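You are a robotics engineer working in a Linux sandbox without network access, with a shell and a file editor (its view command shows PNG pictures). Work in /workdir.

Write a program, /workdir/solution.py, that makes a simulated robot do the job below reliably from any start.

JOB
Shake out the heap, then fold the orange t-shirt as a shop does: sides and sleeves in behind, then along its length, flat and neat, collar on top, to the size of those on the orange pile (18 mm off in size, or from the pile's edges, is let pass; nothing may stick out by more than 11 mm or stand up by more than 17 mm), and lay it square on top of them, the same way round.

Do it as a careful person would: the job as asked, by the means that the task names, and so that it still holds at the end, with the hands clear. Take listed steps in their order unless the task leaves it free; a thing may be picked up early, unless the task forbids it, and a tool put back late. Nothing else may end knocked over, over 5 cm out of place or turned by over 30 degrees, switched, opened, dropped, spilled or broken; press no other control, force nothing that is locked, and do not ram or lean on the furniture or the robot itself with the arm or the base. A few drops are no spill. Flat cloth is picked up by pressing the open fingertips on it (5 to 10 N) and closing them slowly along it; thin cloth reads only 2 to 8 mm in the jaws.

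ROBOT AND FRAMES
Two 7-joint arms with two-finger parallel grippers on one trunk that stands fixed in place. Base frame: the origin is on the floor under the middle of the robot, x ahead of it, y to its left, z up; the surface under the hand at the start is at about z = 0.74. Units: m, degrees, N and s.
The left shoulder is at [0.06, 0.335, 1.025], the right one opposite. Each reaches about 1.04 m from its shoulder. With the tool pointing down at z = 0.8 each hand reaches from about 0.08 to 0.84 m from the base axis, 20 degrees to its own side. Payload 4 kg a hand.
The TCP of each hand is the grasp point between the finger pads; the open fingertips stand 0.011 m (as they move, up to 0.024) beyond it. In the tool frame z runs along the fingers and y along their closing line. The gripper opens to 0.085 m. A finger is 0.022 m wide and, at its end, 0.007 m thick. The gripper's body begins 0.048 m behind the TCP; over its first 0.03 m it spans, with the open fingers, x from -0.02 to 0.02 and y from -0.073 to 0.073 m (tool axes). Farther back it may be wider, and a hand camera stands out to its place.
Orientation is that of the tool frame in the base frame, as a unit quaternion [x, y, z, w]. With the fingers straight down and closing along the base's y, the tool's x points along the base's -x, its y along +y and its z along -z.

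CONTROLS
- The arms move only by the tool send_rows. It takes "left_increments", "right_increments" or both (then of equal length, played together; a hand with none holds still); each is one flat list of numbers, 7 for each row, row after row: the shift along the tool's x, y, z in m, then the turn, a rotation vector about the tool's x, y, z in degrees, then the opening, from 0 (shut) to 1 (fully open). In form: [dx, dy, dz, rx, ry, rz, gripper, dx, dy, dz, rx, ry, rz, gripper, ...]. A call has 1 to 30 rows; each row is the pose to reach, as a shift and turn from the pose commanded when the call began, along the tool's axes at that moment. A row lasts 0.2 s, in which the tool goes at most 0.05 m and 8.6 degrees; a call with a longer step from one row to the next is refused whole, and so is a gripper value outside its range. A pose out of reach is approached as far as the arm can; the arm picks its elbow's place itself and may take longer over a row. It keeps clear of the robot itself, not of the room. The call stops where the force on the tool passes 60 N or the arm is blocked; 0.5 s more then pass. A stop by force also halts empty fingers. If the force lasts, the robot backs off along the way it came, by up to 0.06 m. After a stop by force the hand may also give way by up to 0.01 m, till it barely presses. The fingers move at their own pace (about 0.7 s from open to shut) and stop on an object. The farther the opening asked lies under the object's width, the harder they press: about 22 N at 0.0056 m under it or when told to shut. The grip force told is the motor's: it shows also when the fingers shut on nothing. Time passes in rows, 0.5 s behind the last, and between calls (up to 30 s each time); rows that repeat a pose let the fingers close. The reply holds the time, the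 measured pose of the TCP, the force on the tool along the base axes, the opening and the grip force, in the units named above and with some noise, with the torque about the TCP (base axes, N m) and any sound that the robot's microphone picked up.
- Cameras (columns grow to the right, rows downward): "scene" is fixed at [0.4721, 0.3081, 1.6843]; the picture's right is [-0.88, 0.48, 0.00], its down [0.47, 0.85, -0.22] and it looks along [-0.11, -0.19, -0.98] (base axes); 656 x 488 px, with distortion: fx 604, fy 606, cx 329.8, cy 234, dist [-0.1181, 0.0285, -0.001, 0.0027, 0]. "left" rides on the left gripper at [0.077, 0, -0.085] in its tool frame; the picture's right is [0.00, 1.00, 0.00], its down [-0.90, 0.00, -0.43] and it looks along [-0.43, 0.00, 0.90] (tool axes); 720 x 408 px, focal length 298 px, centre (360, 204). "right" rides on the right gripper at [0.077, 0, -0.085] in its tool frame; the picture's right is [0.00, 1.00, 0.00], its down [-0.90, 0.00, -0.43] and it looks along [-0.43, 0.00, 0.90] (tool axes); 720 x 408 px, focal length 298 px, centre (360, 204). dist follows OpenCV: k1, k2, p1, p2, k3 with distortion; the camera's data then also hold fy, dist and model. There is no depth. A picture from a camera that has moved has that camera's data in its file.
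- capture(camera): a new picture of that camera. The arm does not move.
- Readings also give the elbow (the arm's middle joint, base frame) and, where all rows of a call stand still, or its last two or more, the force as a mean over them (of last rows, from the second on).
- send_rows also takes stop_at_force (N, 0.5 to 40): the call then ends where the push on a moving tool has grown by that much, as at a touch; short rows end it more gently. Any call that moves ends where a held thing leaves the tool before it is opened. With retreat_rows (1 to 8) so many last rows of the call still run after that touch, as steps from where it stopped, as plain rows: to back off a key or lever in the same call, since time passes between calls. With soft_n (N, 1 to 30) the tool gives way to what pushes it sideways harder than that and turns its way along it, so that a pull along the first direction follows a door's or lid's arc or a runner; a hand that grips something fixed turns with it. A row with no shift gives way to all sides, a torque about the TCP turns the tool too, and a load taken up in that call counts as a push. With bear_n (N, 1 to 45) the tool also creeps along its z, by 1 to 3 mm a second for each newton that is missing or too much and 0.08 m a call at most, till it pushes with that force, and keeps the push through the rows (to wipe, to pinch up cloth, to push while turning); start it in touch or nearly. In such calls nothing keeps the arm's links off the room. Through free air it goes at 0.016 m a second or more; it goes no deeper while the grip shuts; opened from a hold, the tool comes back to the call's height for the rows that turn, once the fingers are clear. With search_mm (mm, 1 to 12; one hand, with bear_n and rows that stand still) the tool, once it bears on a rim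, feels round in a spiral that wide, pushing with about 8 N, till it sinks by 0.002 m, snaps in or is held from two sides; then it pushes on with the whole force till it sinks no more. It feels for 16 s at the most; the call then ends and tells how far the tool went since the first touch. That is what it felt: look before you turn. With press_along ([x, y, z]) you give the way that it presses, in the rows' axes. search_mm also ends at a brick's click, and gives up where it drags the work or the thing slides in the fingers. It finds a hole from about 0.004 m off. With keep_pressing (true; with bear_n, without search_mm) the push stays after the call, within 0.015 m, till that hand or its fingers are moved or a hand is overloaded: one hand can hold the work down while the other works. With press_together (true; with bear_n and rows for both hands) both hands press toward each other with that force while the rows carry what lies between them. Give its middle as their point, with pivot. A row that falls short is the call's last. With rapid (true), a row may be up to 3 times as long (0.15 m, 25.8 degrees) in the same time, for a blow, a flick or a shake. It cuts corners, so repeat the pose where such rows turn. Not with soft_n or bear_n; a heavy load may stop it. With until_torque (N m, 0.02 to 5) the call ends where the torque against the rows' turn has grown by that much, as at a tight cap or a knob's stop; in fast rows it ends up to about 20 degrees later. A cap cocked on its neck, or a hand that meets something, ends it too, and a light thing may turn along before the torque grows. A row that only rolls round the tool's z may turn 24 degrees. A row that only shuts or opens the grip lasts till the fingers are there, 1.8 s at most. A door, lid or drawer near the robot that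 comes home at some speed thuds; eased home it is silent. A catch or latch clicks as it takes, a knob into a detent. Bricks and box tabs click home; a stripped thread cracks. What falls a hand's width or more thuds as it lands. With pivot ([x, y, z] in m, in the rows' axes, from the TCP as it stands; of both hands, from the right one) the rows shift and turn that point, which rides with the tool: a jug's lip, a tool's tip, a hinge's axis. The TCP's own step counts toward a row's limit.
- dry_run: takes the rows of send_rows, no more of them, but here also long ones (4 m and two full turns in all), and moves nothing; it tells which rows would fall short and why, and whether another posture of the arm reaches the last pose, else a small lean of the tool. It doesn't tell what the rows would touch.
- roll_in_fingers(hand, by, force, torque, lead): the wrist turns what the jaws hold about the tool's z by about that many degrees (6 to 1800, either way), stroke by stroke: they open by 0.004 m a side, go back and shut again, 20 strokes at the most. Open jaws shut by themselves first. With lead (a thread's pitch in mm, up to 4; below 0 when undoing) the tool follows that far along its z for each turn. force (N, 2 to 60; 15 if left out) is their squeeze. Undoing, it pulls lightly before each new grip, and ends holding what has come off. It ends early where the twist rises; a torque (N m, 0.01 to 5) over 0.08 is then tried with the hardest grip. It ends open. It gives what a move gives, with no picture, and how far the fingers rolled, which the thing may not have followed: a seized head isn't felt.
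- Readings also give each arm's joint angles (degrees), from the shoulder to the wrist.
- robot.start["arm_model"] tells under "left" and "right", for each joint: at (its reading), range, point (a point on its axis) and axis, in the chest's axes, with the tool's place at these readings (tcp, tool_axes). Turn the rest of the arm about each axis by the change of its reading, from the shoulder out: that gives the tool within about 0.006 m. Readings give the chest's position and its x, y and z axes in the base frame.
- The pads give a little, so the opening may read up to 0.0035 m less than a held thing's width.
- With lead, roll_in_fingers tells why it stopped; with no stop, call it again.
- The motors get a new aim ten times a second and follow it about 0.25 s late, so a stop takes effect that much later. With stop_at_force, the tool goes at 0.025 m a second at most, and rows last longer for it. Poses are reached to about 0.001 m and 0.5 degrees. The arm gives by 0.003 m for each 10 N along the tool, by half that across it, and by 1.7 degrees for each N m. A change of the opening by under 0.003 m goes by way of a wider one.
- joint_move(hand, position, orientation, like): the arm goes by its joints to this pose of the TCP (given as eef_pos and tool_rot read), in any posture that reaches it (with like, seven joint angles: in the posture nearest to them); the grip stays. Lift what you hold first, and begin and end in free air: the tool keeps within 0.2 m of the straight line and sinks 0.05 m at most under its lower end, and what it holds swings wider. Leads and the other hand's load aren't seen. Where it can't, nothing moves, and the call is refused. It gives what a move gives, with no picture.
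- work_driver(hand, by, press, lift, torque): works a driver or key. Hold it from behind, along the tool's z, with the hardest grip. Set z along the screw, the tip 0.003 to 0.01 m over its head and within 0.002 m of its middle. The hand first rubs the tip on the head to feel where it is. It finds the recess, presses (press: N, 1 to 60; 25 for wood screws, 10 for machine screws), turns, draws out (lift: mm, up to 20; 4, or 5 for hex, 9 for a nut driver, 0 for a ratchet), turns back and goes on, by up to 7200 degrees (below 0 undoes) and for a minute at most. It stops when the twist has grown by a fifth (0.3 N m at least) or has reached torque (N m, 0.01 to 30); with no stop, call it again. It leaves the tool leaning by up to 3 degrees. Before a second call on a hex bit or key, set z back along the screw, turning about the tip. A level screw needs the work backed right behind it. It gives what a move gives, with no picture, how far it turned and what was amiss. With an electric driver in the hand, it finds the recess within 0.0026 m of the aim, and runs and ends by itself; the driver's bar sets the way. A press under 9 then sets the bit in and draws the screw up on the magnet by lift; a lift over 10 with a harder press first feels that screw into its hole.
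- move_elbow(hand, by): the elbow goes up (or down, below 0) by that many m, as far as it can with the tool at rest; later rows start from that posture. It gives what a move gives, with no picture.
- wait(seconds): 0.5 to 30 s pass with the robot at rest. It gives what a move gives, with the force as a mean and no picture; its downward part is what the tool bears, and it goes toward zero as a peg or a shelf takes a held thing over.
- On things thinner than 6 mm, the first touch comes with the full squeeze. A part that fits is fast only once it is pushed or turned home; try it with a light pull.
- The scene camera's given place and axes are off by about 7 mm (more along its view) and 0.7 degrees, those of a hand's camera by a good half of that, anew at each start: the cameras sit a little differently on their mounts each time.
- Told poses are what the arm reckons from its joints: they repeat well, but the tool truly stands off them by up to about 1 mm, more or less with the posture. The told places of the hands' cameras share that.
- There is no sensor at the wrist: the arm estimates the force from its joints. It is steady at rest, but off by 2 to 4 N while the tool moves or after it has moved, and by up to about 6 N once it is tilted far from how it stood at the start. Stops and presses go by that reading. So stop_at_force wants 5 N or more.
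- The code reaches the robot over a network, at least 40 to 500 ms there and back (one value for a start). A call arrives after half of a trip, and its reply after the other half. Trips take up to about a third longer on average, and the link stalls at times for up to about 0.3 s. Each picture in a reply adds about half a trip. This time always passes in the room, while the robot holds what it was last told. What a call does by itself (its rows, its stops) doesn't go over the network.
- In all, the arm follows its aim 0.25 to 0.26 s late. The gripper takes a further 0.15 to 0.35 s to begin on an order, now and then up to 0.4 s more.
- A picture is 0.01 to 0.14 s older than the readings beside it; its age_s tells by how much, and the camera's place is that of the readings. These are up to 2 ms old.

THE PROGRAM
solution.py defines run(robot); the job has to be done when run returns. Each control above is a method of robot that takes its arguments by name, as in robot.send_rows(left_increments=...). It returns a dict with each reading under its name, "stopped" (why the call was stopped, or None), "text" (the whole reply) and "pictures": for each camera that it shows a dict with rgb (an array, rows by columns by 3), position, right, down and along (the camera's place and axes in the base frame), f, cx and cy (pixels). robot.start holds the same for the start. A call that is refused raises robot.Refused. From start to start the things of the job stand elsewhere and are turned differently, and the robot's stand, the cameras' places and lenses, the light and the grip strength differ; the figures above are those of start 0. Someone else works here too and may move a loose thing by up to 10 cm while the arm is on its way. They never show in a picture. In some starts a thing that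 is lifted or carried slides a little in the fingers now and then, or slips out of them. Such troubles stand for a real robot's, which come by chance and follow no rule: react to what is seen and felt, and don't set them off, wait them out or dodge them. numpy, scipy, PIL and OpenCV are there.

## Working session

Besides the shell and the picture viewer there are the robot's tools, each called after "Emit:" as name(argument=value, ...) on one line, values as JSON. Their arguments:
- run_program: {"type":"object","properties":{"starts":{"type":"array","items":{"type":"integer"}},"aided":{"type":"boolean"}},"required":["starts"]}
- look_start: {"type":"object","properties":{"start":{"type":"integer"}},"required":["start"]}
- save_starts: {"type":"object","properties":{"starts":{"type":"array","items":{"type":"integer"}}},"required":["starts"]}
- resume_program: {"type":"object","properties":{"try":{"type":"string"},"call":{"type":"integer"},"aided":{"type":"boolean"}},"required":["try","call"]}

Start 0 reads:
t: 0.0
left_eef_pos: [0.4308, 0.5051, 1.1101]
left_tool_rot: [-0.001, 1.0, 0.0, 0.001]
left_force: [0.0, 0.0, 0.0]
left_wrist_torque: [0.0, 0.0, 0.0]
left_gripper_width: 0.0851
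left_grip_force: 0.0
left_joint angles: [1.3, 14.2, 35.9, 80.5, -8.3, 87.9, -146.0]
left_elbow: [0.167, 0.334, 1.4321]
right_eef_pos: [0.3766, 0.0101, 1.0921]
right_tool_rot: [0.0, 1.0, 0.0, 0.001]
right_force: [0.0, 0.0, 0.0]
right_wrist_torque: [0.0, 0.0, 0.0]
right_gripper_width: 0.0851
right_grip_force: 0.1
right_joint angles: [49.3, 20.9, 3.7, 72.1, -1.2, 87.0, 134.2]
right_elbow: [0.162, -0.2201, 1.4181]
chest position: [0.0, -0.0001, 1.025]
chest axes: [[1.0, 0.0, 0.0], [0.0, 1.0, 0.0], [0.0, 0.0, 1.0]]
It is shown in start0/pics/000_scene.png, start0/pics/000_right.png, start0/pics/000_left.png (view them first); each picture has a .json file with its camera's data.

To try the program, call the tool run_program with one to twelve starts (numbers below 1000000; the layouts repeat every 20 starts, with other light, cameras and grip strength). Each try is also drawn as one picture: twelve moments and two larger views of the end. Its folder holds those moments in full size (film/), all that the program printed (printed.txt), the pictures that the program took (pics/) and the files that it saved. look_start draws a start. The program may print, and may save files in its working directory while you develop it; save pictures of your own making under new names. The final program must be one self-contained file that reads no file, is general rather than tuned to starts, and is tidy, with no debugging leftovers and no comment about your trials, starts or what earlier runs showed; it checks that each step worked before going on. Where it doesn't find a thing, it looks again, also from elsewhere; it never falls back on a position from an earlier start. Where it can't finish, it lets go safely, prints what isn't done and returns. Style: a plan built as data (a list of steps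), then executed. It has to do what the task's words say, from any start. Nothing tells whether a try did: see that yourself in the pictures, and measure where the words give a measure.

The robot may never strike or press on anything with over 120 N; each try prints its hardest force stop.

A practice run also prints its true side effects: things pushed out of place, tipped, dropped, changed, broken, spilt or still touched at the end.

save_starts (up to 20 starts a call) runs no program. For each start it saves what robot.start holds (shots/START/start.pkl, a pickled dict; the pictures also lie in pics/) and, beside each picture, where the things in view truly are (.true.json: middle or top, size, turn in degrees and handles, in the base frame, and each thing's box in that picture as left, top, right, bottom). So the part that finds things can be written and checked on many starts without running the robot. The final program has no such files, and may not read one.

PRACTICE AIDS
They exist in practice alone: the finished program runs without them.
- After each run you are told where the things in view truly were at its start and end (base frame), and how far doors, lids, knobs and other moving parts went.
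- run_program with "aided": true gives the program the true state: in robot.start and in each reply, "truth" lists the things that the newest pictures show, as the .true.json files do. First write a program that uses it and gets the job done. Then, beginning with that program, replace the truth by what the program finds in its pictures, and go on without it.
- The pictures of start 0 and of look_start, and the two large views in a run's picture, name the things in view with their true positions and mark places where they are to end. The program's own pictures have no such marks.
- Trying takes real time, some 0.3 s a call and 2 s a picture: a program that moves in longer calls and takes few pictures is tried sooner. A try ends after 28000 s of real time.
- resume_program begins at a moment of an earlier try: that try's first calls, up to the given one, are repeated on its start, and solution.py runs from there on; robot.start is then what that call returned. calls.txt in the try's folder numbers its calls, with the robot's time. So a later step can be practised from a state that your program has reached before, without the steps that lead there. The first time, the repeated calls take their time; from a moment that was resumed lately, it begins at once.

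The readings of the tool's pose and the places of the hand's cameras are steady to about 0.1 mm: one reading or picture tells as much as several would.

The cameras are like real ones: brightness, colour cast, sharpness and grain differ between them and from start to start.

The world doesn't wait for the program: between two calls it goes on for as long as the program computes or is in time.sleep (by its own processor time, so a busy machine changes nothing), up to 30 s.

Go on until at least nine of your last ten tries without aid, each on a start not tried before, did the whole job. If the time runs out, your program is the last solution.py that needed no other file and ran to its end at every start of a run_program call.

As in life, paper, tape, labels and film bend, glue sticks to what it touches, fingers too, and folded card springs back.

```bash
cd /workdir; ls -laR . | head -50; cat start0/pics/*.json; nproc; free -g; python3 -c "import cv2, scipy, numpy; print(cv2.__version__, scipy.__version__, numpy.__version__)"; pip list 2>/dev/null
```

```text
.:
total 16
drwxr-xr-x  4 agent agent 4096 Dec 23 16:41 .
drwxr-xr-x 22 root  root  4096 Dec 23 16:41 ..
drwxr-xr-x  2 agent agent 4096 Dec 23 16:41 pics
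drwxr-xr-x  3 agent agent 4096 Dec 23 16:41 start0

./pics:
total 8
drwxr-xr-x 2 agent agent 4096 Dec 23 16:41 .
drwxr-xr-x 4 agent agent 4096 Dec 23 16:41 ..

./start0:
total 12
drwxr-xr-x 3 agent agent 4096 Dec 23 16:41 .
drwxr-xr-x 4 agent agent 4096 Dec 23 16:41 ..
drwxr-xr-x 2 agent agent 4096 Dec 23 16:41 pics

./start0/pics:
total 1224
drwxr-xr-x 2 agent agent   4096 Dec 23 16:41 .
drwxr-xr-x 3 agent agent   4096 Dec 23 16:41 ..
-rw-r--r-- 1 agent agent    195 Jan  1  1970 000_left.json
-rw-r--r-- 1 agent agent 375579 Jan  1  1970 000_left.png
-rw-r--r-- 1 agent agent    196 Jan  1  1970 000_right.json
-rw-r--r-- 1 agent agent 410116 Jan  1  1970 000_right.png
-rw-r--r-- 1 agent agent    276 Jan  1  1970 000_scene.json
-rw-r--r-- 1 agent agent 440817 Jan  1  1970 000_scene.png
{"position": [0.3536, 0.5042, 1.1949], "right": [-0.0008, 1.0, -0.0009], "down": [0.9023, 0.0012, 0.431], "along": [0.431, -0.0004, -0.9023], "f": 298.3, "cx": 360.0, "cy": 204.0, "age_s": 0.038}{"position": [0.2999, 0.0104, 1.1766], "right": [0.0003, 1.0, -0.0008], "down": [0.9023, 0.0001, 0.4312], "along": [0.4312, -0.0009, -0.9023], "f": 298.3, "cx": 360.0, "cy": 204.0, "age_s": 0.046}{"position": [0.4721, 0.3081, 1.6843], "right": [-0.8756, 0.4831, 0.0], "down": [0.4715, 0.8544, -0.2184], "along": [-0.1055, -0.1912, -0.9759], "f": 604.0, "cx": 329.8, "cy": 234.0, "fy": 606.0, "dist": [-0.1181, 0.0285, -0.001, 0.0027, 0], "model": "radial", "age_s": 0.034}2
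               total        used        free      shared  buff/cache   available
Mem:               3           0           3           0           0           3
Swap:              0           0           0
4.12.0 1.16.1 2.3.5
```

View /workdir/start0/pics/000_scene.png

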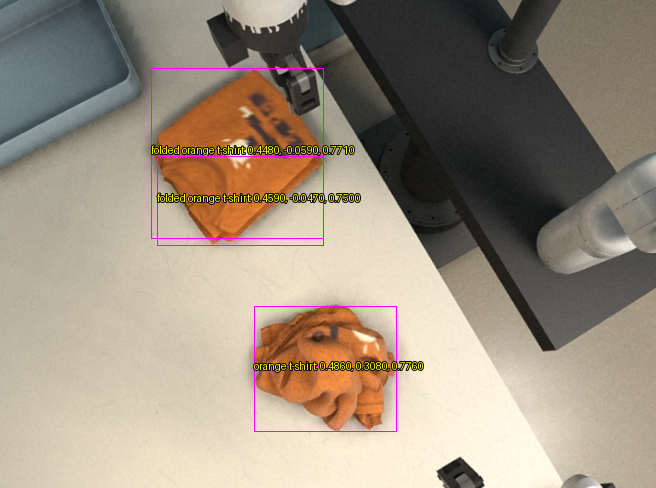

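View /workdir/start0/pics/000_right.png

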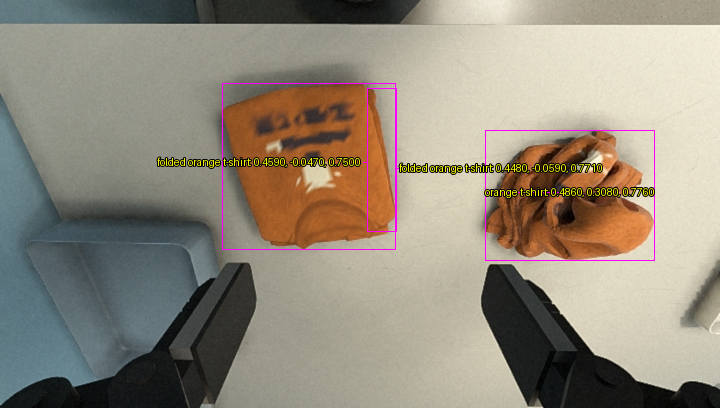

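View /workdir/start0/pics/000_left.png

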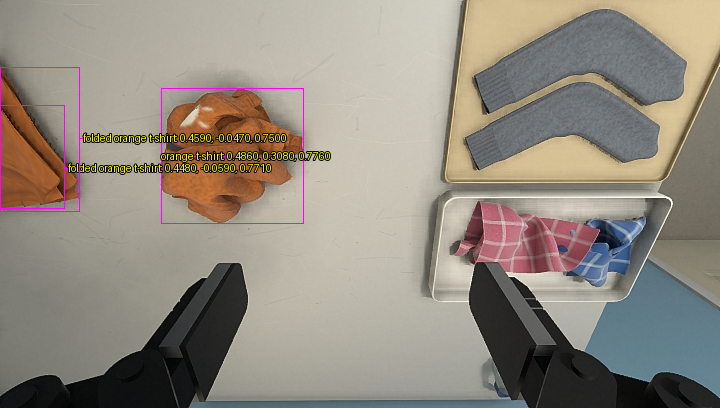

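Emit:
save_starts(starts=[0,1,2,3,4,5,6,7,8,9,10,11,12,13,14,15,16,17,18,19])

```text
shots/0: start.pkl, pics/000_scene.true.json, pics/000_right.true.json, pics/000_left.true.json
shots/1: start.pkl, pics/000_scene.true.json, pics/000_right.true.json, pics/000_left.true.json
shots/2: start.pkl, pics/000_scene.true.json, pics/000_right.true.json, pics/000_left.true.json
shots/3: start.pkl, pics/000_scene.true.json, pics/000_right.true.json, pics/000_left.true.json
shots/4: start.pkl, pics/000_scene.true.json, pics/000_right.true.json, pics/000_left.true.json
shots/5: start.pkl, pics/000_scene.true.json, pics/000_right.true.json, pics/000_left.true.json
shots/6: start.pkl, pics/000_scene.true.json, pics/000_right.true.json, pics/000_left.true.json
shots/7: start.pkl, pics/000_scene.true.json, pics/000_right.true.json, pics/000_left.true.json
shots/8: start.pkl, pics/000_scene.true.json, pics/000_right.true.json, pics/000_left.true.json
shots/9: start.pkl, pics/000_scene.true.json, pics/000_right.true.json, pics/000_left.true.json
shots/10: start.pkl, pics/000_scene.true.json, pics/000_right.true.json, pics/000_left.true.json
shots/11: start.pkl, pics/000_scene.true.json, pics/000_right.true.json, pics/000_left.true.json
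shots/12: start.pkl, pics/000_scene.true.json, pics/000_right.true.json, pics/000_left.true.json
shots/13: start.pkl, pics/000_scene.true.json, pics/000_right.true.json, pics/000_left.true.json
shots/14: start.pkl, pics/000_scene.true.json, pics/000_right.true.json, pics/000_left.true.json
shots/15: start.pkl, pics/000_scene.true.json, pics/000_right.true.json, pics/000_left.true.json
shots/16: start.pkl, pics/000_scene.true.json, pics/000_right.true.json, pics/000_left.true.json
shots/17: start.pkl, pics/000_scene.true.json, pics/000_right.true.json, pics/000_left.true.json
shots/18: start.pkl, pics/000_scene.true.json, pics/000_right.true.json, pics/000_left.true.json
shots/19: start.pkl, pics/000_scene.true.json, pics/000_right.true.json, pics/000_left.true.json
```

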